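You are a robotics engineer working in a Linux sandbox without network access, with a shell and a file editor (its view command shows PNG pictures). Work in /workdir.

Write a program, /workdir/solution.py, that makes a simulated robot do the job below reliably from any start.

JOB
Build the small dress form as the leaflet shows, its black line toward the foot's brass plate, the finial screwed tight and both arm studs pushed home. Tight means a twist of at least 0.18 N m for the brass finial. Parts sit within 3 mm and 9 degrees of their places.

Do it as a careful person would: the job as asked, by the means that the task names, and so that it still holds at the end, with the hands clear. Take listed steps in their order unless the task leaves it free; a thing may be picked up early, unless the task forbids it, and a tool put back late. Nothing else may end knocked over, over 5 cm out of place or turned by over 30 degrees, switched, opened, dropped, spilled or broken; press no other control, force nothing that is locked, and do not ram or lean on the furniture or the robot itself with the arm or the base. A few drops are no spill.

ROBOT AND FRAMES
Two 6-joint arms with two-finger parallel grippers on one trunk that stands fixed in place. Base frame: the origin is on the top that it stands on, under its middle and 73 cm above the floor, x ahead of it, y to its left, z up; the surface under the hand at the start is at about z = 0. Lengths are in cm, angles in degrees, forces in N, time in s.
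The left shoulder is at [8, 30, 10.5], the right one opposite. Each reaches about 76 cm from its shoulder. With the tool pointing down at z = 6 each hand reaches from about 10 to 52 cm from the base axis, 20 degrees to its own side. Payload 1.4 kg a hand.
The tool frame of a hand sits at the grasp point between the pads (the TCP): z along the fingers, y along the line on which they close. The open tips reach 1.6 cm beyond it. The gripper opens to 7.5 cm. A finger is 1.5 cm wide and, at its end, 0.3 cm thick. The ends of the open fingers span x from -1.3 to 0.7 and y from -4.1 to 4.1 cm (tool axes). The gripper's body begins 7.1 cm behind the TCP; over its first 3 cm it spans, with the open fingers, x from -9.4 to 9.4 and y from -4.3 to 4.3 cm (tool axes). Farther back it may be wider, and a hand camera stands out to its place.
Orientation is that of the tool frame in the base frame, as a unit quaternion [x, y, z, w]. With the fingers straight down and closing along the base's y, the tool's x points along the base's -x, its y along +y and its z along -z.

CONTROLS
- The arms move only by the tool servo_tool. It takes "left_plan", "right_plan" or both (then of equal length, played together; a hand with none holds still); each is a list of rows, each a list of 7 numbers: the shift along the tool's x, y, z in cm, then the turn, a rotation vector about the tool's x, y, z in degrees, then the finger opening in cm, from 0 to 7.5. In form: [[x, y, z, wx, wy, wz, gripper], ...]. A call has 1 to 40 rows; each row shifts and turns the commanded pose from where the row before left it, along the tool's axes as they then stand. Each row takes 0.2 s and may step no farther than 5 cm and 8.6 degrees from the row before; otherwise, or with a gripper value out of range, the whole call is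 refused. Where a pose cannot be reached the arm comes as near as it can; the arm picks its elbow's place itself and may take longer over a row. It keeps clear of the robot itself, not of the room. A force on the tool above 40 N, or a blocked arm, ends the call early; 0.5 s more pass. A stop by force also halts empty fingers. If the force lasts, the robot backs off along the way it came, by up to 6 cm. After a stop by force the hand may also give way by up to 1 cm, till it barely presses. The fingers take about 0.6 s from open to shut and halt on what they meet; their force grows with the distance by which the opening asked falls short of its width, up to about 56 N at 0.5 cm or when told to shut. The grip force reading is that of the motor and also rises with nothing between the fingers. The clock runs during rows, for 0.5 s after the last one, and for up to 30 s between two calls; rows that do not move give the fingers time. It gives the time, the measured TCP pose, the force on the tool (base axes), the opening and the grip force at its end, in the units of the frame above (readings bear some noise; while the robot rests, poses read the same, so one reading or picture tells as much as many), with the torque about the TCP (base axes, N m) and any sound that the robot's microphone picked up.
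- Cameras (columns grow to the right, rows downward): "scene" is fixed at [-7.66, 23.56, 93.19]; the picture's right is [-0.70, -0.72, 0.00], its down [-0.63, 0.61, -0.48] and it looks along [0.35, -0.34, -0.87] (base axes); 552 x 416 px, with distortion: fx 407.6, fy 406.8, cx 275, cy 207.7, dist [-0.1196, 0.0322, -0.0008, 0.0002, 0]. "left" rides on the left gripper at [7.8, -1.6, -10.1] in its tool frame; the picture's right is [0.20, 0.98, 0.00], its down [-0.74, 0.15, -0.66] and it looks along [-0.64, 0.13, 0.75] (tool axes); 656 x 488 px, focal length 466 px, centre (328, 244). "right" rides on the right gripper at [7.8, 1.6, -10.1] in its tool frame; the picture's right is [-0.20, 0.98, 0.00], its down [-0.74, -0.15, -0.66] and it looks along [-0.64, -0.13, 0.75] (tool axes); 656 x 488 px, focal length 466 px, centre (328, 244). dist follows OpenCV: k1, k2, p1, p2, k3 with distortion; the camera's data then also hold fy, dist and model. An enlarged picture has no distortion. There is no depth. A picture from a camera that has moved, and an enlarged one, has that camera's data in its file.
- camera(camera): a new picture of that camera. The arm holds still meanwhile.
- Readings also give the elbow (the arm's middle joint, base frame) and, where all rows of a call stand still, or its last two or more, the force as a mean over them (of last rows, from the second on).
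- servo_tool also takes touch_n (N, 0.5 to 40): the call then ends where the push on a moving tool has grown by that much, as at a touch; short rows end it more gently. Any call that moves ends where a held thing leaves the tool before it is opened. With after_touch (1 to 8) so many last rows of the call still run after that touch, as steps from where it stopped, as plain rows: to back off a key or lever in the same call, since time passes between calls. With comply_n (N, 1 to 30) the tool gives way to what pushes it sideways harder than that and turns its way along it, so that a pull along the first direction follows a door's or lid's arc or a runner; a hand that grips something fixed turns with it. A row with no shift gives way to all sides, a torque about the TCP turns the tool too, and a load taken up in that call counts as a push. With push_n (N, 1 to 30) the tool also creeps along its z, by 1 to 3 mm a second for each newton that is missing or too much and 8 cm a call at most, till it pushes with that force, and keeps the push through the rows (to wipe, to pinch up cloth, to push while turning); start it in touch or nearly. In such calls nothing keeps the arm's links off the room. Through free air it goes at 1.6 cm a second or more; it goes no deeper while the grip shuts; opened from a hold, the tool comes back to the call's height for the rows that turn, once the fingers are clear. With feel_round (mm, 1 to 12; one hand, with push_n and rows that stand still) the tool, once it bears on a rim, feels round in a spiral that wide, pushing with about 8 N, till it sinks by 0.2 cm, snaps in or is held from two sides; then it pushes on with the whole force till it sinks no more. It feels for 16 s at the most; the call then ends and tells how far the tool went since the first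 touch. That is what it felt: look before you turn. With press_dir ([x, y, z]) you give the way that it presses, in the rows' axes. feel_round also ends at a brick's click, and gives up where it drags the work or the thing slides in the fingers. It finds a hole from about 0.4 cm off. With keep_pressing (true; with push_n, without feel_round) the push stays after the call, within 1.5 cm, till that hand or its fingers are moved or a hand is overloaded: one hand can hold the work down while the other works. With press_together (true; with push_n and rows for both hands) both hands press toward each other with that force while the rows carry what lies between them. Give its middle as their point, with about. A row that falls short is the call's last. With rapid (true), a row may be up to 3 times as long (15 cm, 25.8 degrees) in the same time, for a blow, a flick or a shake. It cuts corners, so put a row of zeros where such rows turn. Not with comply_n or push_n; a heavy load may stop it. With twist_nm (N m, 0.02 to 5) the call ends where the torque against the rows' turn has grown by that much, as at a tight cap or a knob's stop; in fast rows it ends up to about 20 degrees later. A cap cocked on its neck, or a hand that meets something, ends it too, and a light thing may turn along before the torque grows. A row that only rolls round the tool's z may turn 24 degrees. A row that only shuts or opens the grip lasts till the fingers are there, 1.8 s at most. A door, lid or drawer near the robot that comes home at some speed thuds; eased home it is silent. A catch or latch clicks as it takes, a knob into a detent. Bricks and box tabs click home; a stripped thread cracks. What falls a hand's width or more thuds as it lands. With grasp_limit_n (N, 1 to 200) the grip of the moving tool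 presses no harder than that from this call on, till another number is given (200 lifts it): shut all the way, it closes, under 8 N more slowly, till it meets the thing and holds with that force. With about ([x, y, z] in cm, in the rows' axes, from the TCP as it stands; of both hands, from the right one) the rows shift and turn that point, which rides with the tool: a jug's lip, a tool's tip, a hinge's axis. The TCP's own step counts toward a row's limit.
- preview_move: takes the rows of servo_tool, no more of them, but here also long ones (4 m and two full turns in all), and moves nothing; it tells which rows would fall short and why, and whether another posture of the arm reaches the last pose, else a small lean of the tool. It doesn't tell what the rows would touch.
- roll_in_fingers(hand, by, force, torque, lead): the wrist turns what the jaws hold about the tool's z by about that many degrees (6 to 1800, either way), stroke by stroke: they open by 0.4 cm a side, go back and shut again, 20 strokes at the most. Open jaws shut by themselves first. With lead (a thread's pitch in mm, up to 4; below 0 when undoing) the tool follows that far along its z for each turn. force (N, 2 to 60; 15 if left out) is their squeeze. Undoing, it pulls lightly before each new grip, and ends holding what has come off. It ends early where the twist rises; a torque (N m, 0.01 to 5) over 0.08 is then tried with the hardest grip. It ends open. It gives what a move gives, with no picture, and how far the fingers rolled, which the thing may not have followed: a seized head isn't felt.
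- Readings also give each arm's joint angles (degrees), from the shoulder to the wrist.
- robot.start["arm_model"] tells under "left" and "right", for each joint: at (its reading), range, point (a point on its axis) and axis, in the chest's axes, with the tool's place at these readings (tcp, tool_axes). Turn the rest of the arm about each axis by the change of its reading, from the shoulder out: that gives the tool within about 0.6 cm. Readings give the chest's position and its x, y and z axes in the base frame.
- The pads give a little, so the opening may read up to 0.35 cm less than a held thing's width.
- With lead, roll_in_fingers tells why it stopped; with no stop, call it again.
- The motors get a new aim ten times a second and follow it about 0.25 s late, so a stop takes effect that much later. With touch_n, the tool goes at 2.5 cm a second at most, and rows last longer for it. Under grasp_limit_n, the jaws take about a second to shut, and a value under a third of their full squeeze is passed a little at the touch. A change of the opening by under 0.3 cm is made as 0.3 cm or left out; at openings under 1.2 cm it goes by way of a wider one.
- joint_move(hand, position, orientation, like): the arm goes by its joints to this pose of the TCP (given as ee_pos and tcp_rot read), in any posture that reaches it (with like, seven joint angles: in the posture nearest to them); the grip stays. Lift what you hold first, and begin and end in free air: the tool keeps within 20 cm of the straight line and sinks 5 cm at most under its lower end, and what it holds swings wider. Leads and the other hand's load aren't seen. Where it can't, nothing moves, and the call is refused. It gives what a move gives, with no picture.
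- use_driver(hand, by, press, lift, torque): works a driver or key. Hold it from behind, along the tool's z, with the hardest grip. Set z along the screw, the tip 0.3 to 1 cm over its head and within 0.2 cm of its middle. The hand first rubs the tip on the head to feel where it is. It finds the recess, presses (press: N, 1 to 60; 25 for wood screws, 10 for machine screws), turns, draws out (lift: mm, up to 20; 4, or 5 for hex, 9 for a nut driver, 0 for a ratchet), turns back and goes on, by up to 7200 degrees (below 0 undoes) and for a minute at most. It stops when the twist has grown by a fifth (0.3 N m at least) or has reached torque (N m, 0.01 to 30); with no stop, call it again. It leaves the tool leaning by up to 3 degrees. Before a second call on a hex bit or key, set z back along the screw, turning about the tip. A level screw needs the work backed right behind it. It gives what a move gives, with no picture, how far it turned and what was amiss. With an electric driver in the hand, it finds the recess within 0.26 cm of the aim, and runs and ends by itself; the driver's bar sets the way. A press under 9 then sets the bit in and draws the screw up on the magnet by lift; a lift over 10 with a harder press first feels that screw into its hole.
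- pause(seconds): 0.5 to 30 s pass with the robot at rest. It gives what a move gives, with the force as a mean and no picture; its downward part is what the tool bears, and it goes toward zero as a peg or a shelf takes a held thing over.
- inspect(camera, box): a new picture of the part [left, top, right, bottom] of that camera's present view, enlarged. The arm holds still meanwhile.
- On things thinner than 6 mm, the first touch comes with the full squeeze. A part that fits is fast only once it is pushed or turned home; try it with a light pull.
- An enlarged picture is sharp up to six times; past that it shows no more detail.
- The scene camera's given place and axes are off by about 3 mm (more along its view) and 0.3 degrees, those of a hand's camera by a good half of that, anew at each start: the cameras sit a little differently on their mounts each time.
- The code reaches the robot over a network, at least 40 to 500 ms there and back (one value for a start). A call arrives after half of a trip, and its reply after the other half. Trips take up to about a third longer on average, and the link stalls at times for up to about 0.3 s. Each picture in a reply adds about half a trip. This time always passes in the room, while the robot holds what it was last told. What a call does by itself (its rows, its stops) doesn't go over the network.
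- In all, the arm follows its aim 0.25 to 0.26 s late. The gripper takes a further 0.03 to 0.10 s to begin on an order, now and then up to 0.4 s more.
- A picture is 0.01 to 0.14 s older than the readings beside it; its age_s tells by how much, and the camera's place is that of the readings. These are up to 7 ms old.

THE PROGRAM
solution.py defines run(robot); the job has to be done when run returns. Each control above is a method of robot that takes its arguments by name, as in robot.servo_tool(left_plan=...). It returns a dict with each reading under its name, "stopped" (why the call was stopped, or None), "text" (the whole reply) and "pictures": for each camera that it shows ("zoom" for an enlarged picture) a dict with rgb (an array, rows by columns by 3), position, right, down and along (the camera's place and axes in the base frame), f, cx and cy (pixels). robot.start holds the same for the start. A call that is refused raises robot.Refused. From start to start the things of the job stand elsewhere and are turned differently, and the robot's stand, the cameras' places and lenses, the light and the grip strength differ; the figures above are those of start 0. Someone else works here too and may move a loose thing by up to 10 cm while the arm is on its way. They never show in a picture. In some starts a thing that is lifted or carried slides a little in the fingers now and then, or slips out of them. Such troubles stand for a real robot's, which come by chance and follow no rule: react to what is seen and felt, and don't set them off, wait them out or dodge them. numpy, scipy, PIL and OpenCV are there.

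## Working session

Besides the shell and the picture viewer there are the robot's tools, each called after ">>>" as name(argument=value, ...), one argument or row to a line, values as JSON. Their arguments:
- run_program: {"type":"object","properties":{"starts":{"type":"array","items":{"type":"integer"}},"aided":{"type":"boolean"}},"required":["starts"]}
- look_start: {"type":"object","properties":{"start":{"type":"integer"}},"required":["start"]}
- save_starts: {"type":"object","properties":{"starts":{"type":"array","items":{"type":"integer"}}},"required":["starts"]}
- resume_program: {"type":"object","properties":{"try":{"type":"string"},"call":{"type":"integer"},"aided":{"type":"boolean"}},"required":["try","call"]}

Start 0 reads:
t: 0.0
left_ee_pos: [39.66, 29.56, 12.25]
left_tcp_rot: [-0.001, 1.0, -0.004, -0.003]
left_contact_force: [0.6, 0.0, -0.4]
left_moment: [0.0, -0.03, -0.02]
left_grip_width: 7.5
left_grasp_force: 0.1
left_joint angles: [0.4, 24.8, 0.0, 74.8, 80.8, 89.5, 0.6]
left_elbow: [19.11, 29.9, 34.49]
right_ee_pos: [19.06, -62.18, 12.28]
right_tcp_rot: [0.002, 1.0, -0.002, -0.004]
right_contact_force: [-0.5, -0.2, 0.0]
right_moment: [-0.04, -0.01, 0.02]
right_grip_width: 7.5
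right_grasp_force: 0.0
right_joint angles: [-61.3, 21.0, 0.0, 80.2, 78.8, 90.5, -61.1]
right_elbow: [11.49, -40.01, 35.2]
chest position: [0.01, 0.0, 10.5]
chest axes: [[1.0, 0.0, 0.0], [0.0, 1.0, 0.0], [0.0, 0.0, 1.0]]
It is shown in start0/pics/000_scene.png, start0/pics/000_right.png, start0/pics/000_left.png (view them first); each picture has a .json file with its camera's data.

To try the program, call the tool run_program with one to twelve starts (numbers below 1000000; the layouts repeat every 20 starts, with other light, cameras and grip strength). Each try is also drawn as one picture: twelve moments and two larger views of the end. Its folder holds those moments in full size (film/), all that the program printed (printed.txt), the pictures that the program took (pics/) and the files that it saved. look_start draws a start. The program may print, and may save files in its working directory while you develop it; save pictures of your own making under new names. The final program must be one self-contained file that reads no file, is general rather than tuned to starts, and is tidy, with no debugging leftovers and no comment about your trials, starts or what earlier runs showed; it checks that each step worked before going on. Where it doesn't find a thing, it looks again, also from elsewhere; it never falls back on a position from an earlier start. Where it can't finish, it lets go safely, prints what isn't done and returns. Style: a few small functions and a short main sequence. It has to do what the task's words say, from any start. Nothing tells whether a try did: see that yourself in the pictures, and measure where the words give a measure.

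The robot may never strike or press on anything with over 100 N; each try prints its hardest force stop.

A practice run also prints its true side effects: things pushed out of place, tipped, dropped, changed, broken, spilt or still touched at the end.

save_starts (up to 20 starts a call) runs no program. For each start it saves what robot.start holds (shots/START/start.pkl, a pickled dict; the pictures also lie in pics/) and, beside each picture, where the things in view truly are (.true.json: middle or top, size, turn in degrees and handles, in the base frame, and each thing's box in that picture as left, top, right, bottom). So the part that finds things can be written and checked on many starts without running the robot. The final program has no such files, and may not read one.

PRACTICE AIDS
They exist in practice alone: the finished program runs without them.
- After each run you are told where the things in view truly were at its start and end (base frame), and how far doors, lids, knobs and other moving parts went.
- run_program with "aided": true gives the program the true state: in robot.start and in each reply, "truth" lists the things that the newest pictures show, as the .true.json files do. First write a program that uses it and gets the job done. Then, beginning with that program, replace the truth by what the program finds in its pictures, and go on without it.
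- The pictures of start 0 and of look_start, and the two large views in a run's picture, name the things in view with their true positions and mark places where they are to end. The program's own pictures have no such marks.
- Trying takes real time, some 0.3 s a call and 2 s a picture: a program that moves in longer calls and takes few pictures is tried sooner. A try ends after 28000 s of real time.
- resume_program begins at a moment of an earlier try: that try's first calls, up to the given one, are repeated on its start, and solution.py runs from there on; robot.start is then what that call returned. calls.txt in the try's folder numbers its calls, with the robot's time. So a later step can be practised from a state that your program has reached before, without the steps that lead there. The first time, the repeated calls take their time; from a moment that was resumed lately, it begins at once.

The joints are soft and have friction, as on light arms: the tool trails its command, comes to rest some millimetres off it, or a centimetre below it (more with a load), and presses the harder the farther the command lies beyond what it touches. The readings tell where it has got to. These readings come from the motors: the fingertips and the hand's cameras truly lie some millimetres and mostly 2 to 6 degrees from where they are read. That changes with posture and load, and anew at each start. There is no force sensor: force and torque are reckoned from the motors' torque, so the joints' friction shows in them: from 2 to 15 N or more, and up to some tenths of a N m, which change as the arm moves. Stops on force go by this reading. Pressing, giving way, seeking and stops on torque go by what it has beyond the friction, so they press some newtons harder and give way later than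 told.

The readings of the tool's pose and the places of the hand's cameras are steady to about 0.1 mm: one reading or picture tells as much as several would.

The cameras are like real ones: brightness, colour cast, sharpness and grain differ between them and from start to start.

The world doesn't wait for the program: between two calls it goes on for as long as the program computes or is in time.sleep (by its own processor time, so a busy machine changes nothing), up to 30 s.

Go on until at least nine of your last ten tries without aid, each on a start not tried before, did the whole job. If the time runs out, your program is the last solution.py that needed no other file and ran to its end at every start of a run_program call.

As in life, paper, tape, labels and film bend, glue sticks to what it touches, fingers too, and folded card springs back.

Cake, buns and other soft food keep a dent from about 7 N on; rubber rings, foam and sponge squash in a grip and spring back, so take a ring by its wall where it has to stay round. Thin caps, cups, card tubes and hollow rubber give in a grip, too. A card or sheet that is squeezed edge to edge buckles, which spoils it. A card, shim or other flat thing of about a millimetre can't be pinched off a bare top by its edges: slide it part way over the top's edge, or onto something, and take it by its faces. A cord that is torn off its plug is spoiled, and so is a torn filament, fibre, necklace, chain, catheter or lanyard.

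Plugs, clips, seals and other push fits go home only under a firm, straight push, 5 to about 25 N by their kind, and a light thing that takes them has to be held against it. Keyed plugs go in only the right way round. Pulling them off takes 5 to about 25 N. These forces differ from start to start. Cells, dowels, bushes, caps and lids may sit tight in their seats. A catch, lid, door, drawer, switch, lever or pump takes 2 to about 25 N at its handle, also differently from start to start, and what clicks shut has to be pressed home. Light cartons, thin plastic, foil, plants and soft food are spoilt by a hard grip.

```bash
cd /workdir; ls -laR . | head -50; cat start0/pics/*.json; nproc; free -g; python3 -c "import cv2, scipy, numpy; print(cv2.__version__, scipy.__version__, numpy.__version__)"; pip list 2>/dev/null
```

```text
.:
total 16
drwxr-xr-x  4 agent agent 4096 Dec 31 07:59 .
drwxr-xr-x 22 root  root  4096 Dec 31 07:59 ..
drwxr-xr-x  2 agent agent 4096 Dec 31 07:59 pics
drwxr-xr-x  3 agent agent 4096 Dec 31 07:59 start0

./pics:
total 8
drwxr-xr-x 2 agent agent 4096 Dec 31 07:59 .
drwxr-xr-x 4 agent agent 4096 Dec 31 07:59 ..

./start0:
total 12
drwxr-xr-x 3 agent agent 4096 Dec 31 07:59 .
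drwxr-xr-x 4 agent agent 4096 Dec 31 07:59 ..
drwxr-xr-x 2 agent agent 4096 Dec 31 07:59 pics

./start0/pics:
total 1004
drwxr-xr-x 2 agent agent   4096 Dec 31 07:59 .
drwxr-xr-x 3 agent agent   4096 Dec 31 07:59 ..
-rw-r--r-- 1 agent agent    196 Jan  1  1970 000_left.json
-rw-r--r-- 1 agent agent 373965 Jan  1  1970 000_left.png
-rw-r--r-- 1 agent agent    197 Jan  1  1970 000_right.json
-rw-r--r-- 1 agent agent 314687 Jan  1  1970 000_right.png
-rw-r--r-- 1 agent agent    274 Jan  1  1970 000_scene.json
-rw-r--r-- 1 agent agent 312329 Jan  1  1970 000_scene.png
{"position": [31.92, 28.05, 22.43], "right": [-0.2054, 0.9787, -0.0066], "down": [0.7432, 0.1604, 0.6496], "along": [0.6368, 0.1285, -0.7602], "f": 466.3, "cx": 328.0, "cy": 244.0, "age_s": 0.042}{"position": [11.41, -60.48, 22.45], "right": [0.2064, 0.9785, -0.0065], "down": [0.7441, -0.1527, 0.6504], "along": [0.6354, -0.1391, -0.7595], "f": 466.3, "cx": 328.0, "cy": 244.0, "age_s": 0.04}{"position": [-7.66, 23.56, 93.19], "right": [-0.6963, -0.7178, 0.0], "down": [-0.6279, 0.6091, -0.4844], "along": [0.3477, -0.3373, -0.8748], "f": 407.6, "cx": 275.0, "cy": 207.7, "fy": 406.8, "dist": [-0.1196, 0.0322, -0.0008, 0.0002, 0], "model": "radial", "age_s": 0.04}2
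               total        used        free      shared  buff/cache   available
Mem:               3           0           3           0           0           3
Swap:              0           0           0
4.12.0 1.16.1 2.3.5
```

View /workdir/start0/pics/000_scene.png

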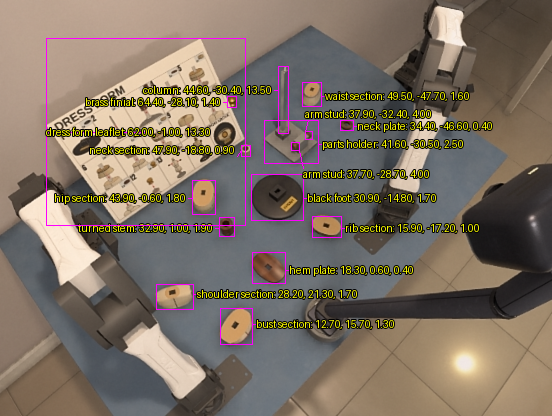

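View /workdir/start0/pics/000_right.png

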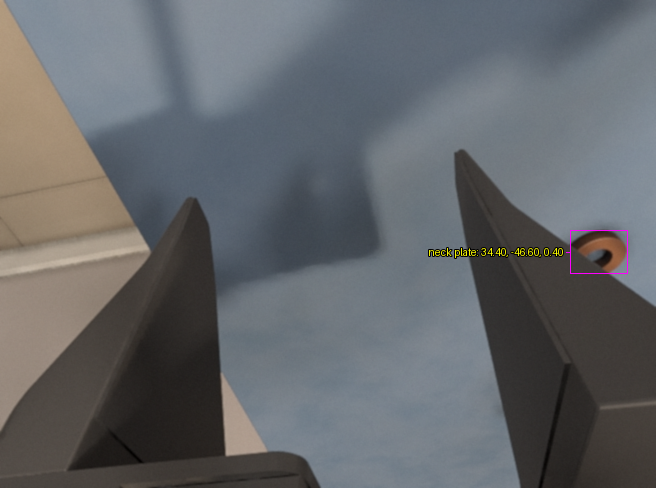

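View /workdir/start0/pics/000_left.png

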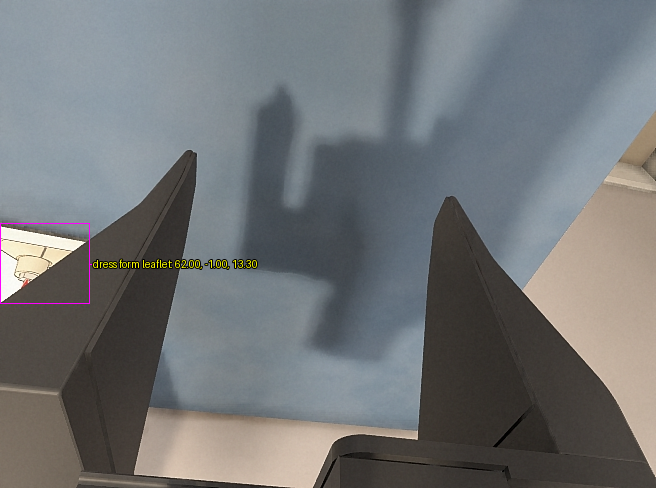

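>>> save_starts(
  starts=[0,1,2,3,4,5,6,7,8,9,10,11,12,13,14,15,16,17,18,19],
)

```text
shots/0: start.pkl, pics/000_scene.true.json, pics/000_right.true.json, pics/000_left.true.json
shots/1: start.pkl, pics/000_scene.true.json, pics/000_right.true.json, pics/000_left.true.json
shots/2: start.pkl, pics/000_scene.true.json, pics/000_right.true.json, pics/000_left.true.json
shots/3: start.pkl, pics/000_scene.true.json, pics/000_right.true.json, pics/000_left.true.json
shots/4: start.pkl, pics/000_scene.true.json, pics/000_right.true.json, pics/000_left.true.json
shots/5: start.pkl, pics/000_scene.true.json, pics/000_right.true.json, pics/000_left.true.json
shots/6: start.pkl, pics/000_scene.true.json, pics/000_right.true.json, pics/000_left.true.json
shots/7: start.pkl, pics/000_scene.true.json, pics/000_right.true.json, pics/000_left.true.json
shots/8: start.pkl, pics/000_scene.true.json, pics/000_right.true.json, pics/000_left.true.json
shots/9: start.pkl, pics/000_scene.true.json, pics/000_right.true.json, pics/000_left.true.json
shots/10: start.pkl, pics/000_scene.true.json, pics/000_right.true.json, pics/000_left.true.json
shots/11: start.pkl, pics/000_scene.true.json, pics/000_right.true.json, pics/000_left.true.json
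shots/12: start.pkl, pics/000_scene.true.json, pics/000_right.true.json, pics/000_left.true.json
shots/13: start.pkl, pics/000_scene.true.json, pics/000_right.true.json, pics/000_left.true.json
shots/14: start.pkl, pics/000_scene.true.json, pics/000_right.true.json, pics/000_left.true.json
shots/15: start.pkl, pics/000_scene.true.json, pics/000_right.true.json, pics/000_left.true.json
shots/16: start.pkl, pics/000_scene.true.json, pics/000_right.true.json, pics/000_left.true.json
shots/17: start.pkl, pics/000_scene.true.json, pics/000_right.true.json, pics/000_left.true.json
shots/18: start.pkl, pics/000_scene.true.json, pics/000_right.true.json, pics/000_left.true.json
shots/19: start.pkl, pics/000_scene.true.json, pics/000_right.true.json, pics/000_left.true.json
```

```bash
cd /workdir; cat > solution.py <<'E'
import numpy as np
from PIL import Image
def run(robot):
    print({k:v for k,v in robot.start.items() if k not in('pictures',)})
    for n,b in dict(leaf=[40,30,250,230],l1=[40,80,150,170],l2=[70,140,180,230],l3=[120,35,230,125],l4=[140,90,250,180],hold=[245,60,345,170],foot=[235,160,335,235],a=[150,270,260,350],b=[185,170,255,240],c=[290,75,370,140],d=[210,90,290,165]).items():
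        r=robot.inspect(camera='scene',box=b)
        p=r['pictures']['zoom']
        print(n,{k:v for k,v in p.items() if k!='rgb'},p['rgb'].shape, r['text'])
        Image.fromarray(p['rgb']).save(n+'.png')
E
```

```text
(no output)
```

>>> run_program(
  starts=[0],
  aided=true,
)

```text
start 0: the program ran to its end; ended at 2 s after 11 calls; force stops 0; side effects: none; picture: runs/002_start0/film.png
truly, at the start (base frame, cm): black foot middle [30.9, -14.8, 1.7], turned -86.0 degrees; column middle [44.6, -30.4, 13.5], turned -88.0 degrees; turned stem middle [32.9, 1.0, 1.9], turned -143.0 degrees; hem plate middle [18.3, 0.6, 0.4], turned 5.0 degrees; hip section middle [43.9, -0.6, 1.8], turned -45.0 degrees; waist section middle [49.5, -47.7, 1.6], turned 113.0 degrees; rib section middle [15.9, -17.2, 1.0], turned 27.0 degrees; bust section middle [12.7, 15.7, 1.3], turned -77.0 degrees; shoulder section middle [28.2, 21.3, 1.7], turned -120.0 degrees; neck section middle [47.9, -18.8, 0.9], turned 86.0 degrees; neck plate middle [34.4, -46.6, 0.4], turned -144.0 degrees; arm stud middle [37.7, -28.7, 4.0], turned 92.0 degrees; arm stud middle [37.9, -32.4, 4.0], turned 92.0 degrees; brass finial middle [64.4, -28.1, 1.4], turned 100.0 degrees; dress form leaflet middle [62.0, -1.0, 13.3], turned -93.0 degrees; parts holder middle [41.6, -30.5, 2.5], turned -88.0 degrees
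truly, at the end (base frame, cm): black foot middle [30.9, -14.8, 1.7], turned -86.0 degrees; column middle [44.6, -30.4, 13.5], turned -88.0 degrees; turned stem middle [32.9, 1.0, 1.9], turned -143.0 degrees; hem plate middle [18.3, 0.6, 0.4], turned 5.0 degrees; hip section middle [43.9, -0.6, 1.8], turned -45.0 degrees; waist section middle [49.5, -47.7, 1.6], turned 113.0 degrees; rib section middle [15.9, -17.2, 1.0], turned 27.0 degrees; bust section middle [12.7, 15.7, 1.3], turned -77.0 degrees; shoulder section middle [28.2, 21.3, 1.7], turned -120.0 degrees; neck section middle [47.9, -18.8, 0.9], turned 86.0 degrees; neck plate middle [34.4, -46.6, 0.4], turned -144.0 degrees; arm stud middle [37.7, -28.7, 4.0], turned 92.0 degrees; arm stud middle [37.9, -32.4, 4.0], turned 92.0 degrees; brass finial middle [64.4, -28.1, 1.4], turned 100.0 degrees; dress form leaflet middle [62.0, -1.0, 13.3], turned -93.0 degrees; parts holder middle [41.6, -30.5, 2.5], turned -88.0 degrees
77, -0.3373, -0.8748]), 'f': 1825.3, 'cx': 964.9, 'cy': 313.6, 'age_s': 0.016} (417, 552, 3) 4.48 times; it has an f, cx and cy of its own
l3 {'position': array([-7.66, 23.56, 93.19]), 'right': array([-0.6963, -0.7178,  0.    ]), 'down': array([-0.6279,  0.6091, -0.4844]), 'along': array([ 0.3477, -0.3373, -0.8748]), 'f': 1765.4, 'cx': 722.8, 'cy': 778.0, 'age_s': 0.023} (417, 552, 3) 4.33 times; it has an f, cx and cy of its own
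l4 {'position': array([-7.66, 23.56, 93.19]), 'right': array([-0.6963, -0.7178,  0.    ]), 'down': array([-0.6279,  0.6091, -0.4844]), 'along': array([ 0.3477, -0.3373, -0.8748]), 'f': 1832.3, 'cx': 642.7, 'cy': 542.0, 'age_s': 0.019} (417, 552, 3) 4.50 times; it has an f, cx and cy of its own
hold {'position': array([-7.66, 23.56, 93.19]), 'right': array([-0.6963, -0.7178,  0.    ]), 'down': array([-0.6279,  0.6091, -0.4844]), 'along': array([ 0.3477, -0.3373, -0.8748]), 'f': 1505.7, 'cx': 200.6, 'cy': 556.7, 'age_s': 0.049} (417, 552, 3) 3.69 times; it has an f, cx and cy of its own
foot {'position': array([-7.66, 23.56, 93.19]), 'right': array([-0.6963, -0.7178,  0.    ]), 'down': array([-0.6279,  0.6091, -0.4844]), 'along': array([ 0.3477, -0.3373, -0.8748]), 'f': 2243.6, 'cx': 220.5, 'cy': 265.1, 'age_s': 0.035} (417, 552, 3) 5.50 times; it has an f, cx and cy of its own
a {'position': array([-7.66, 23.56, 93.19]), 'right': array([-0.6963, -0.7178,  0.    ]), 'down': array([-0.6279,  0.6091, -0.4844]), 'along': array([ 0.3477, -0.3373, -0.8748]), 'f': 1984.5, 'cx': 625.1, 'cy': -300.7, 'age_s': 0.041} (417, 552, 3) 4.87 times; it has an f, cx and cy of its own
b {'position': array([-7.66, 23.56, 93.19]), 'right': array([-0.6963, -0.7178,  0.    ]), 'down': array([-0.6279,  0.6091, -0.4844]), 'along': array([ 0.3477, -0.3373, -0.8748]), 'f': 2406.5, 'cx': 602.5, 'cy': 224.6, 'age_s': 0.038} (417, 552, 3) 5.90 times; it has an f, cx and cy of its own
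c {'position': array([-7.66, 23.56, 93.19]), 'right': array([-0.6963, -0.7178,  0.    ]), 'down': array([-0.6279,  0.6091, -0.4844]), 'along': array([ 0.3477, -0.3373, -0.8748]), 'f': 2522.6, 'cx': -70.1, 'cy': 838.1, 'age_s': 0.044} (417, 552, 3) 6.19 times; it has an f, cx and cy of its own
d {'position': array([-7.66, 23.56, 93.19]), 'right': array([-0.6963, -0.7178,  0.    ]), 'down': array([-0.6279,  0.6091, -0.4844]), 'along': array([ 0.3477, -0.3373, -0.8748]), 'f': 2218.8, 'cx': 413.9, 'cy': 650.1, 'age_s': 0.017} (417, 552, 3) 5.44 times; it has an f, cx and cy of its own
```

```bash
cd /workdir; ls -R runs | head -60; cat runs/002_start0/printed.txt | head -c 9000; echo; cat shots/0/pics/000_scene.true.json
```

```text
runs:
002_start0

runs/002_start0:
a.png
b.png
c.png
calls.txt
d.png
film
film.png
foot.png
hold.png
l1.png
l2.png
l3.png
l4.png
leaf.png
pics
printed.txt
solution.py

runs/002_start0/film:
00_0s.png
01_0s.png
02_0s.png
03_0s.png
04_0s.png
05_0s.png
06_2s.png
07_2s.png
08_2s.png
09_2s.png
10_2s.png
11_2s.png

runs/002_start0/pics:
000_left.json
000_left.png
000_right.json
000_right.png
000_scene.json
000_scene.png
001_zoom.json
001_zoom.png
002_zoom.json
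002_zoom.png
003_zoom.json
003_zoom.png
004_zoom.json
004_zoom.png
005_zoom.json
005_zoom.png
006_zoom.json
006_zoom.png
007_zoom.json
007_zoom.png
008_zoom.json
008_zoom.png
009_zoom.json
{'stopped': None, 'text': 't: 0.0\nleft_ee_pos: [39.66, 29.56, 12.25]\nleft_tcp_rot: [-0.001, 1.0, -0.004, -0.003]\nleft_contact_force: [0.6, 0.0, -0.4]\nleft_moment: [0.0, -0.03, -0.02]\nleft_grip_width: 7.5\nleft_grasp_force: 0.1\nleft_joint angles: [0.4, 24.8, 0.0, 74.8, 80.8, 89.5, 0.6]\nleft_elbow: [19.11, 29.9, 34.49]\nright_ee_pos: [19.06, -62.18, 12.28]\nright_tcp_rot: [0.002, 1.0, -0.002, -0.004]\nright_contact_force: [-0.5, -0.2, 0.0]\nright_moment: [-0.04, -0.01, 0.02]\nright_grip_width: 7.5\nright_grasp_force: 0.0\nright_joint angles: [-61.3, 21.0, 0.0, 80.2, 78.8, 90.5, -61.1]\nright_elbow: [11.49, -40.01, 35.2]\nchest position: [0.01, 0.0, 10.5]\nchest axes: [[1.0, 0.0, 0.0], [0.0, 1.0, 0.0], [0.0, 0.0, 1.0]]', 't': 0.0, 'left_ee_pos': [39.66, 29.56, 12.25], 'left_tcp_rot': [-0.001, 1.0, -0.004, -0.003], 'left_contact_force': [0.6, 0.0, -0.4], 'left_moment': [0.0, -0.03, -0.02], 'left_grip_width': 7.5, 'left_grasp_force': 0.1, 'left_joint angles': [0.4, 24.8, 0.0, 74.8, 80.8, 89.5, 0.6], 'left_elbow': [19.11, 29.9, 34.49], 'right_ee_pos': [19.06, -62.18, 12.28], 'right_tcp_rot': [0.002, 1.0, -0.002, -0.004], 'right_contact_force': [-0.5, -0.2, 0.0], 'right_moment': [-0.04, -0.01, 0.02], 'right_grip_width': 7.5, 'right_grasp_force': 0.0, 'right_joint angles': [-61.3, 21.0, 0.0, 80.2, 78.8, 90.5, -61.1], 'right_elbow': [11.49, -40.01, 35.2], 'chest position': [0.01, 0.0, 10.5], 'chest axes': [[1.0, 0.0, 0.0], [0.0, 1.0, 0.0], [0.0, 0.0, 1.0]], 'truth': [{'name': 'black foot', 'centre': [30.9, -14.8, 1.7], 'size': [13.6, 13.6, 3.4], 'yaw': -86.0, 'tilt': 0, 'foot_top_z': [0.0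, 3.4]}, {'name': 'column', 'centre': [44.6, -30.4, 13.5], 'size': [2.8, 2.8, 25.3], 'yaw': -88.0, 'tilt': 0, 'foot_top_z': [0.9, 26.2]}, {'name': 'turned stem', 'centre': [32.9, 1.0, 1.9], 'size': [3.3, 3.3, 3.8], 'yaw': -143.0, 'tilt': 0, 'foot_top_z': [0.0, 3.8]}, {'name': 'hem plate', 'centre': [18.3, 0.6, 0.4], 'size': [8.8, 5.8, 0.8], 'yaw': 5.0, 'tilt': 0, 'foot_top_z': [0.0, 0.8]}, {'name': 'hip section', 'centre': [43.9, -0.6, 1.8], 'size': [8.7, 5.8, 3.6], 'yaw': -45.0, 'tilt': 0, 'foot_top_z': [0.0, 3.6]}, {'name': 'waist section', 'centre': [49.5, -47.7, 1.6], 'size': [8.0, 5.3, 3.2], 'yaw': 113.0, 'tilt': 0, 'foot_top_z': [0.0, 3.2]}, {'name': 'rib section', 'centre': [15.9, -17.2, 1.0], 'size': [7.2, 5.0, 2.0], 'yaw': 27.0, 'tilt': 0, 'foot_top_z': [0.0, 2.0]}, {'name': 'bust section', 'centre': [12.7, 15.7, 1.3], 'size': [8.0, 5.6, 2.6], 'yaw': -77.0, 'tilt': 0, 'foot_top_z': [0.0, 2.6]}, {'name': 'shoulder section', 'centre': [28.2, 21.3, 1.7], 'size': [8.0, 5.1, 3.4], 'yaw': -120.0, 'tilt': 0, 'foot_top_z': [0.0, 3.4]}, {'name': 'neck section', 'centre': [47.9, -18.8, 0.9], 'size': [2.7, 2.7, 1.7], 'yaw': 86.0, 'tilt': 0, 'foot_top_z': [0.0, 1.7]}, {'name': 'neck plate', 'centre': [34.4, -46.6, 0.4], 'size': [3.3, 3.3, 0.8], 'yaw': -144.0, 'tilt': 0, 'foot_top_z': [0.0, 0.8]}, {'name': 'arm stud', 'centre': [37.7, -28.7, 4.0], 'size': [2.1, 2.1, 2.8], 'yaw': 92.0, 'tilt': 93, 'foot_top_z': [2.9, 5.1]}, {'name': 'arm stud', 'centre': [37.9, -32.4, 4.0], 'size': [2.1, 2.1, 2.8], 'yaw': 92.0, 'tilt': 93, 'foot_top_z': [2.9, 5.1]}, {'name': 'brass finial', 'centre': [64.4, -28.1, 1.4], 'size': [2.7, 2.7, 2.7], 'yaw': 100.0, 'tilt': 0, 'foot_top_z': [0.0, 2.7]}, {'name': 'dress form leaflet', 'centre': [62.0, -1.0, 13.3], 'size': [42.0, 19.3, 26.5], 'yaw': -93.0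, 'tilt': 0, 'foot_top_z': [0.0, 26.5]}, {'name': 'parts holder', 'centre': [41.6, -30.5, 2.5], 'size': [10.0, 12.0, 5.0], 'yaw': -88.0, 'tilt': 0, 'foot_top_z': [0.0, 5.0]}], 'arm_model': {'left': {'at': [0.43, 24.85, 0.0, 74.81, 80.76, 89.54, 0.56], 'range': [[-148.0, 173.0], [-88.0, 118.0], [0.0, 0.0], [2.0, 175.0], [-88.0, 88.0], [2.0, 178.0], [-118.0, 118.0]], 'point': [[6.0, 30.0, -4.09], [8.0, 29.98, 0.0], [8.0, 29.98, 0.0], [19.09, 29.9, 23.96], [44.25, 29.71, 25.76], [48.15, 29.69, 18.33], [44.17, 29.69, 14.83]], 'axis': [[0.0, 0.0, -1.0], [0.0074, 1.0, 0.0], [0.0, 0.0, 0.0], [0.0074, 1.0, 0.0], [0.0074, 1.0, 0.0], [0.9999, -0.0074, -0.0074], [0.0074, 0.008, 0.9999]], 'slides': [False, False, False, False, False, False, False], 'tcp': [39.67, 29.57, 1.77], 'tool_axes': [[-1.0, -0.0024, 0.0075], [-0.0025, 1.0, -0.008], [-0.0074, -0.008, -0.9999]]}, 'right': {'at': [-61.26, 20.96, 0.0, 80.24, 78.83, 90.54, -61.06], 'range': [[-148.0, 173.0], [-88.0, 118.0], [0.0, 0.0], [2.0, 175.0], [-88.0, 88.0], [2.0, 178.0], [-118.0, 118.0]], 'point': [[6.0, -30.0, -4.09], [6.96, -31.75, 0.0], [6.96, -31.75, 0.0], [11.5, -40.03, 24.66], [23.62, -62.13, 25.78], [25.52, -65.59, 18.38], [23.59, -62.14, 14.86]], 'axis': [[0.0, 0.0, 1.0], [0.8768, 0.4808, 0.0], [0.0, 0.0, 0.0], [0.8768, 0.4808, 0.0], [0.8768, 0.4808, 0.0], [-0.4808, 0.8768, 0.0006], [-0.0086, -0.0041, -1.0]], 'slides': [False, False, False, False, False, False, False], 'tcp': [19.07, -62.18, 1.79], 'tool_axes': [[-1.0, 0.0034, 0.0086], [0.0034, 1.0, -0.0041], [-0.0086, -0.0041, -1.0]]}}}
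leaf {'position': array([-7.66, 23.56, 93.19]), 'right': array([-0.6963, -0.7178,  0.    ]), 'down': array([-0.6279,  0.6091, -0.4844]), 'along': array([ 0.3477, -0.3373, -0.8748]), 'f': 800.9, 'cx': 545.9, 'cy': 371.1, 'age_s': 0.034} (417, 552, 3) 1.96 times; it has an f, cx and cy of its own
l1 {'position': array([-7.66, 23.56, 93.19]), 'right': array([-0.6963, -0.7178,  0.    ]), 'down': array([-0.6279,  0.6091, -0.4844]), 'along': array([ 0.3477, -0.3373, -0.8748]), 'f': 1767.0, 'cx': 1086.1, 'cy': 582.9, 'age_s': 0.02} (417, 552, 3) 4.34 times; it has an f, cx and cy of its own
l2 {'position': array([-7.66, 23.56, 93.19]), 'right': array([-0.6963, -0.7178,  0.    ]), 'down': array([-0.6279,  0.6091, -0.4844]), 'along': array([ 0.3477, -0.3373, -0.8748]), 'f': 1825.3, 'cx': 964.9, 'cy': 313.6, 'age_s': 0.016} (417, 552, 3) 4.48 times; it has an f, cx and cy of its own
l3 {'position': array([-7.66, 23.56, 93.19]), 'right': array([-0.6963, -0.7178,  0.    ]), 'down': array([-0.6279,  0.6091, -0.4844]), 'along': array([ 0.3477, -0.3373, -0.8748]), 'f': 1765.4, 'cx': 722.8, 'cy': 778.0, 'age_s': 0.023} (417, 552, 3) 4.33 times; it has an f, cx and cy of its own
l4 {'position': array([-7.66, 23.56, 93.19]), 'right': array([-0.6963, -0.7178,  0.    ]), 'down': array([-0.6279,  0.6091, -0.4844]), 'along': array([ 0.3477, -0.3373, -0.8748]), 'f': 1832.3, 'cx': 642.7, 'cy': 542.0, 'age_s': 0.019} (417, 552, 3) 4.50 times; it has an f, cx and cy of its own
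hold {'position': array([-7.66, 23.56, 93.19]), 'right': array([-0.6963, -0.7178,  0.    ]), 'down': array([-0.6279,  0.6091, -0.4844]), 'along': array([ 0.3477, -0.3373, -0.8748]), 'f': 1505.7, 'cx': 200.6, 'cy': 556.7, 'age_s': 0.049} (417, 552, 3) 3.69 times; it has an f, cx and cy of its own
foot {'position': array([-7.66, 23.56, 93.19]), 'right': array([-0.6963, -0.7178,  0.    ]), 'down': array([-0.6279,  0.6091, -0.4844]), 'along': array([ 0.3477, -0.3373, -0.8748]), 'f': 2243.6, 'cx': 220.5, 'cy': 265.1, 'age_s': 0.035} (417, 552, 3) 5.50 times; it has an f, cx and cy of its own
a {'position': array([-7.66, 23.56, 93.19]), 'right': array([-0.6963, -0.7178,  0.    ]), 'down': array([-0.6279,  0.6091, -0.4844]), 'along': array([ 0.3477, -0.3373, -0.8748]), 'f': 1984.5, 'cx': 625.1, 'cy': -300.7, 'age_s': 0.041} (417, 552, 3) 4.87 times; it has an f, cx and cy of its own
b {'position': array([-7.66, 23.56, 93.19]), 'right': array([-0.6963, -0.7178,  0.    ]), 'down': array([-0.6279,  0.6091, -0.4844]), 'along': array([ 0.3477, -0.3373, -0.8748]), 'f': 2406.5, 'cx': 602.5, 'cy': 224.6, 'age_s': 0.038} (417, 552, 3) 5.90 times; it has an f, cx and cy of its own
c {'position': array([-7.66, 23.56, 93.19]), 'right': array([-0.6963, -0.7178,  0.    ]), 'down': array([-0.6279,  0.6091, -0.4844]), 'along': array([ 0.3477, -0.3373, -0.8748]), 'f': 2522.6, 'cx': -70.1, 'cy': 838.1, 'age_s': 0.044} (417, 552, 3) 6.19 times; it has an f, cx and cy of its own
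d {'position': array([-7.66, 23.56, 93.19]), 'right': array([-0.6963, -0.7178,  0.    ]), 'down': array([-0.6279,  0.6091, -0.4844]), 'along': array([ 0.3477, -0.3373, -0.8748]), 'f': 2218.8, 'cx': 413.9, 'cy': 650.1, 'age_s': 0.017} (417, 552, 3) 5.44 times; it has an f, cx and cy of its own

{"time_s": 0.0, "things": [{"name": "black foot", "centre": [30.9, -14.8, 1.7], "size": [13.6, 13.6, 3.4], "yaw": -86.0, "tilt": 0, "foot_top_z": [0.0, 3.4], "box": [251, 174, 303, 220]}, {"name": "column", "centre": [44.6, -30.4, 13.5], "size": [2.8, 2.8, 25.3], "yaw": -88.0, "tilt": 0, "foot_top_z": [0.9, 26.2], "box": [278, 66, 288, 133]}, {"name": "turned stem", "centre": [32.9, 1.0, 1.9], "size": [3.3, 3.3, 3.8], "yaw": -143.0, "tilt": 0, "foot_top_z": [0.0, 3.8], "box": [219, 217, 234, 236]}, {"name": "hem plate", "centre": [18.3, 0.6, 0.4], "size": [8.8, 5.8, 0.8], "yaw": 5.0, "tilt": 0, "foot_top_z": [0.0, 0.8], "box": [252, 252, 285, 283]}, {"name": "hip section", "centre": [43.9, -0.6, 1.8], "size": [8.7, 5.8, 3.6], "yaw": -45.0, "tilt": 0, "foot_top_z": [0.0, 3.6], "box": [192, 180, 215, 214]}, {"name": "waist section", "centre": [49.5, -47.7, 1.6], "size": [8.0, 5.3, 3.2], "yaw": 113.0, "tilt": 0, "foot_top_z": [0.0, 3.2], "box": [302, 82, 321, 106]}, {"name": "rib section", "centre": [15.9, -17.2, 1.0], "size": [7.2, 5.0, 2.0], "yaw": 27.0, "tilt": 0, "foot_top_z": [0.0, 2.0], "box": [312, 216, 341, 237]}, {"name": "bust section", "centre": [12.7, 15.7, 1.3], "size": [8.0, 5.6, 2.6], "yaw": -77.0, "tilt": 0, "foot_top_z": [0.0, 2.6], "box": [220, 308, 252, 344]}, {"name": "shoulder section", "centre": [28.2, 21.3, 1.7], "size": [8.0, 5.1, 3.4], "yaw": -120.0, "tilt": 0, "foot_top_z": [0.0, 3.4], "box": [156, 284, 193, 309]}, {"name": "neck section", "centre": [47.9, -18.8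, 0.9], "size": [2.7, 2.7, 1.7], "yaw": 86.0, "tilt": 0, "foot_top_z": [0.0, 1.7], "box": [241, 145, 250, 156]}, {"name": "neck plate", "centre": [34.4, -46.6, 0.4], "size": [3.3, 3.3, 0.8], "yaw": -144.0, "tilt": 0, "foot_top_z": [0.0, 0.8], "box": [340, 120, 353, 130]}, {"name": "arm stud", "centre": [37.7, -28.7, 4.0], "size": [2.1, 2.1, 2.8], "yaw": 92.0, "tilt": 93, "foot_top_z": [2.9, 5.1], "box": [291, 142, 299, 150]}, {"name": "arm stud", "centre": [37.9, -32.4, 4.0], "size": [2.1, 2.1, 2.8], "yaw": 92.0, "tilt": 93, "foot_top_z": [2.9, 5.1], "box": [305, 131, 312, 139]}, {"name": "brass finial", "centre": [64.4, -28.1, 1.4], "size": [2.7, 2.7, 2.7], "yaw": 100.0, "tilt": 0, "foot_top_z": [0.0, 2.7], "box": [227, 96, 236, 107]}, {"name": "dress form leaflet", "centre": [62.0, -1.0, 13.3], "size": [42.0, 19.3, 26.5], "yaw": -93.0, "tilt": 0, "foot_top_z": [0.0, 26.5], "box": [46, 38, 245, 225]}, {"name": "parts holder", "centre": [41.6, -30.5, 2.5], "size": [10.0, 12.0, 5.0], "yaw": -88.0, "tilt": 0, "foot_top_z": [0.0, 5.0], "box": [264, 120, 318, 163]}]}
```

View /workdir/runs/002_start0/leaf.png

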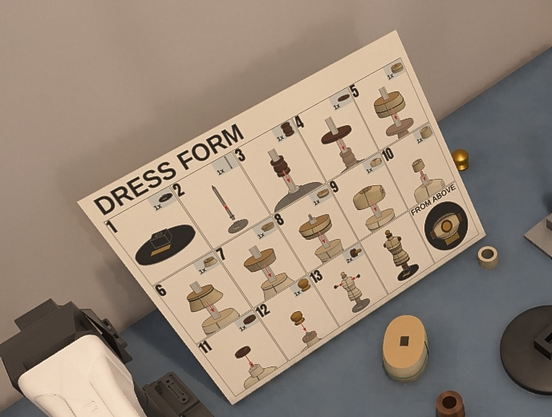

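```bash
cd /workdir; mkdir -p tools v; cat > tools/mont.py <<'E'
import sys
from PIL import Image
def mont(files,out,cols=2,scale=1.0):
    ims=[Image.open(f).convert('RGB') if isinstance(f,str) else Image.fromarray(f) for f in files]
    ims=[i.resize((int(i.width*scale),int(i.height*scale)),Image.LANCZOS) for i in ims]
    w=max(i.width for i in ims);h=max(i.height for i in ims)
    rows=(len(ims)+cols-1)//cols
    M=Image.new('RGB',(w*cols,h*rows))
    for k,i in enumerate(ims): M.paste(i,((k%cols)*w,(k//cols)*h))
    M.save(out)
if __name__=='__main__':
    mont(sys.argv[4:],sys.argv[1],int(sys.argv[2]),float(sys.argv[3]))
E
cd runs/002_start0; python3 ../../tools/mont.py ../../v/m1.png 2 1.5 l1.png l3.png l2.png l4.png; python3 ../../tools/mont.py ../../v/m2.png 3 1.1 hold.png foot.png a.png b.png c.png d.png
```

```text
(no output)
```

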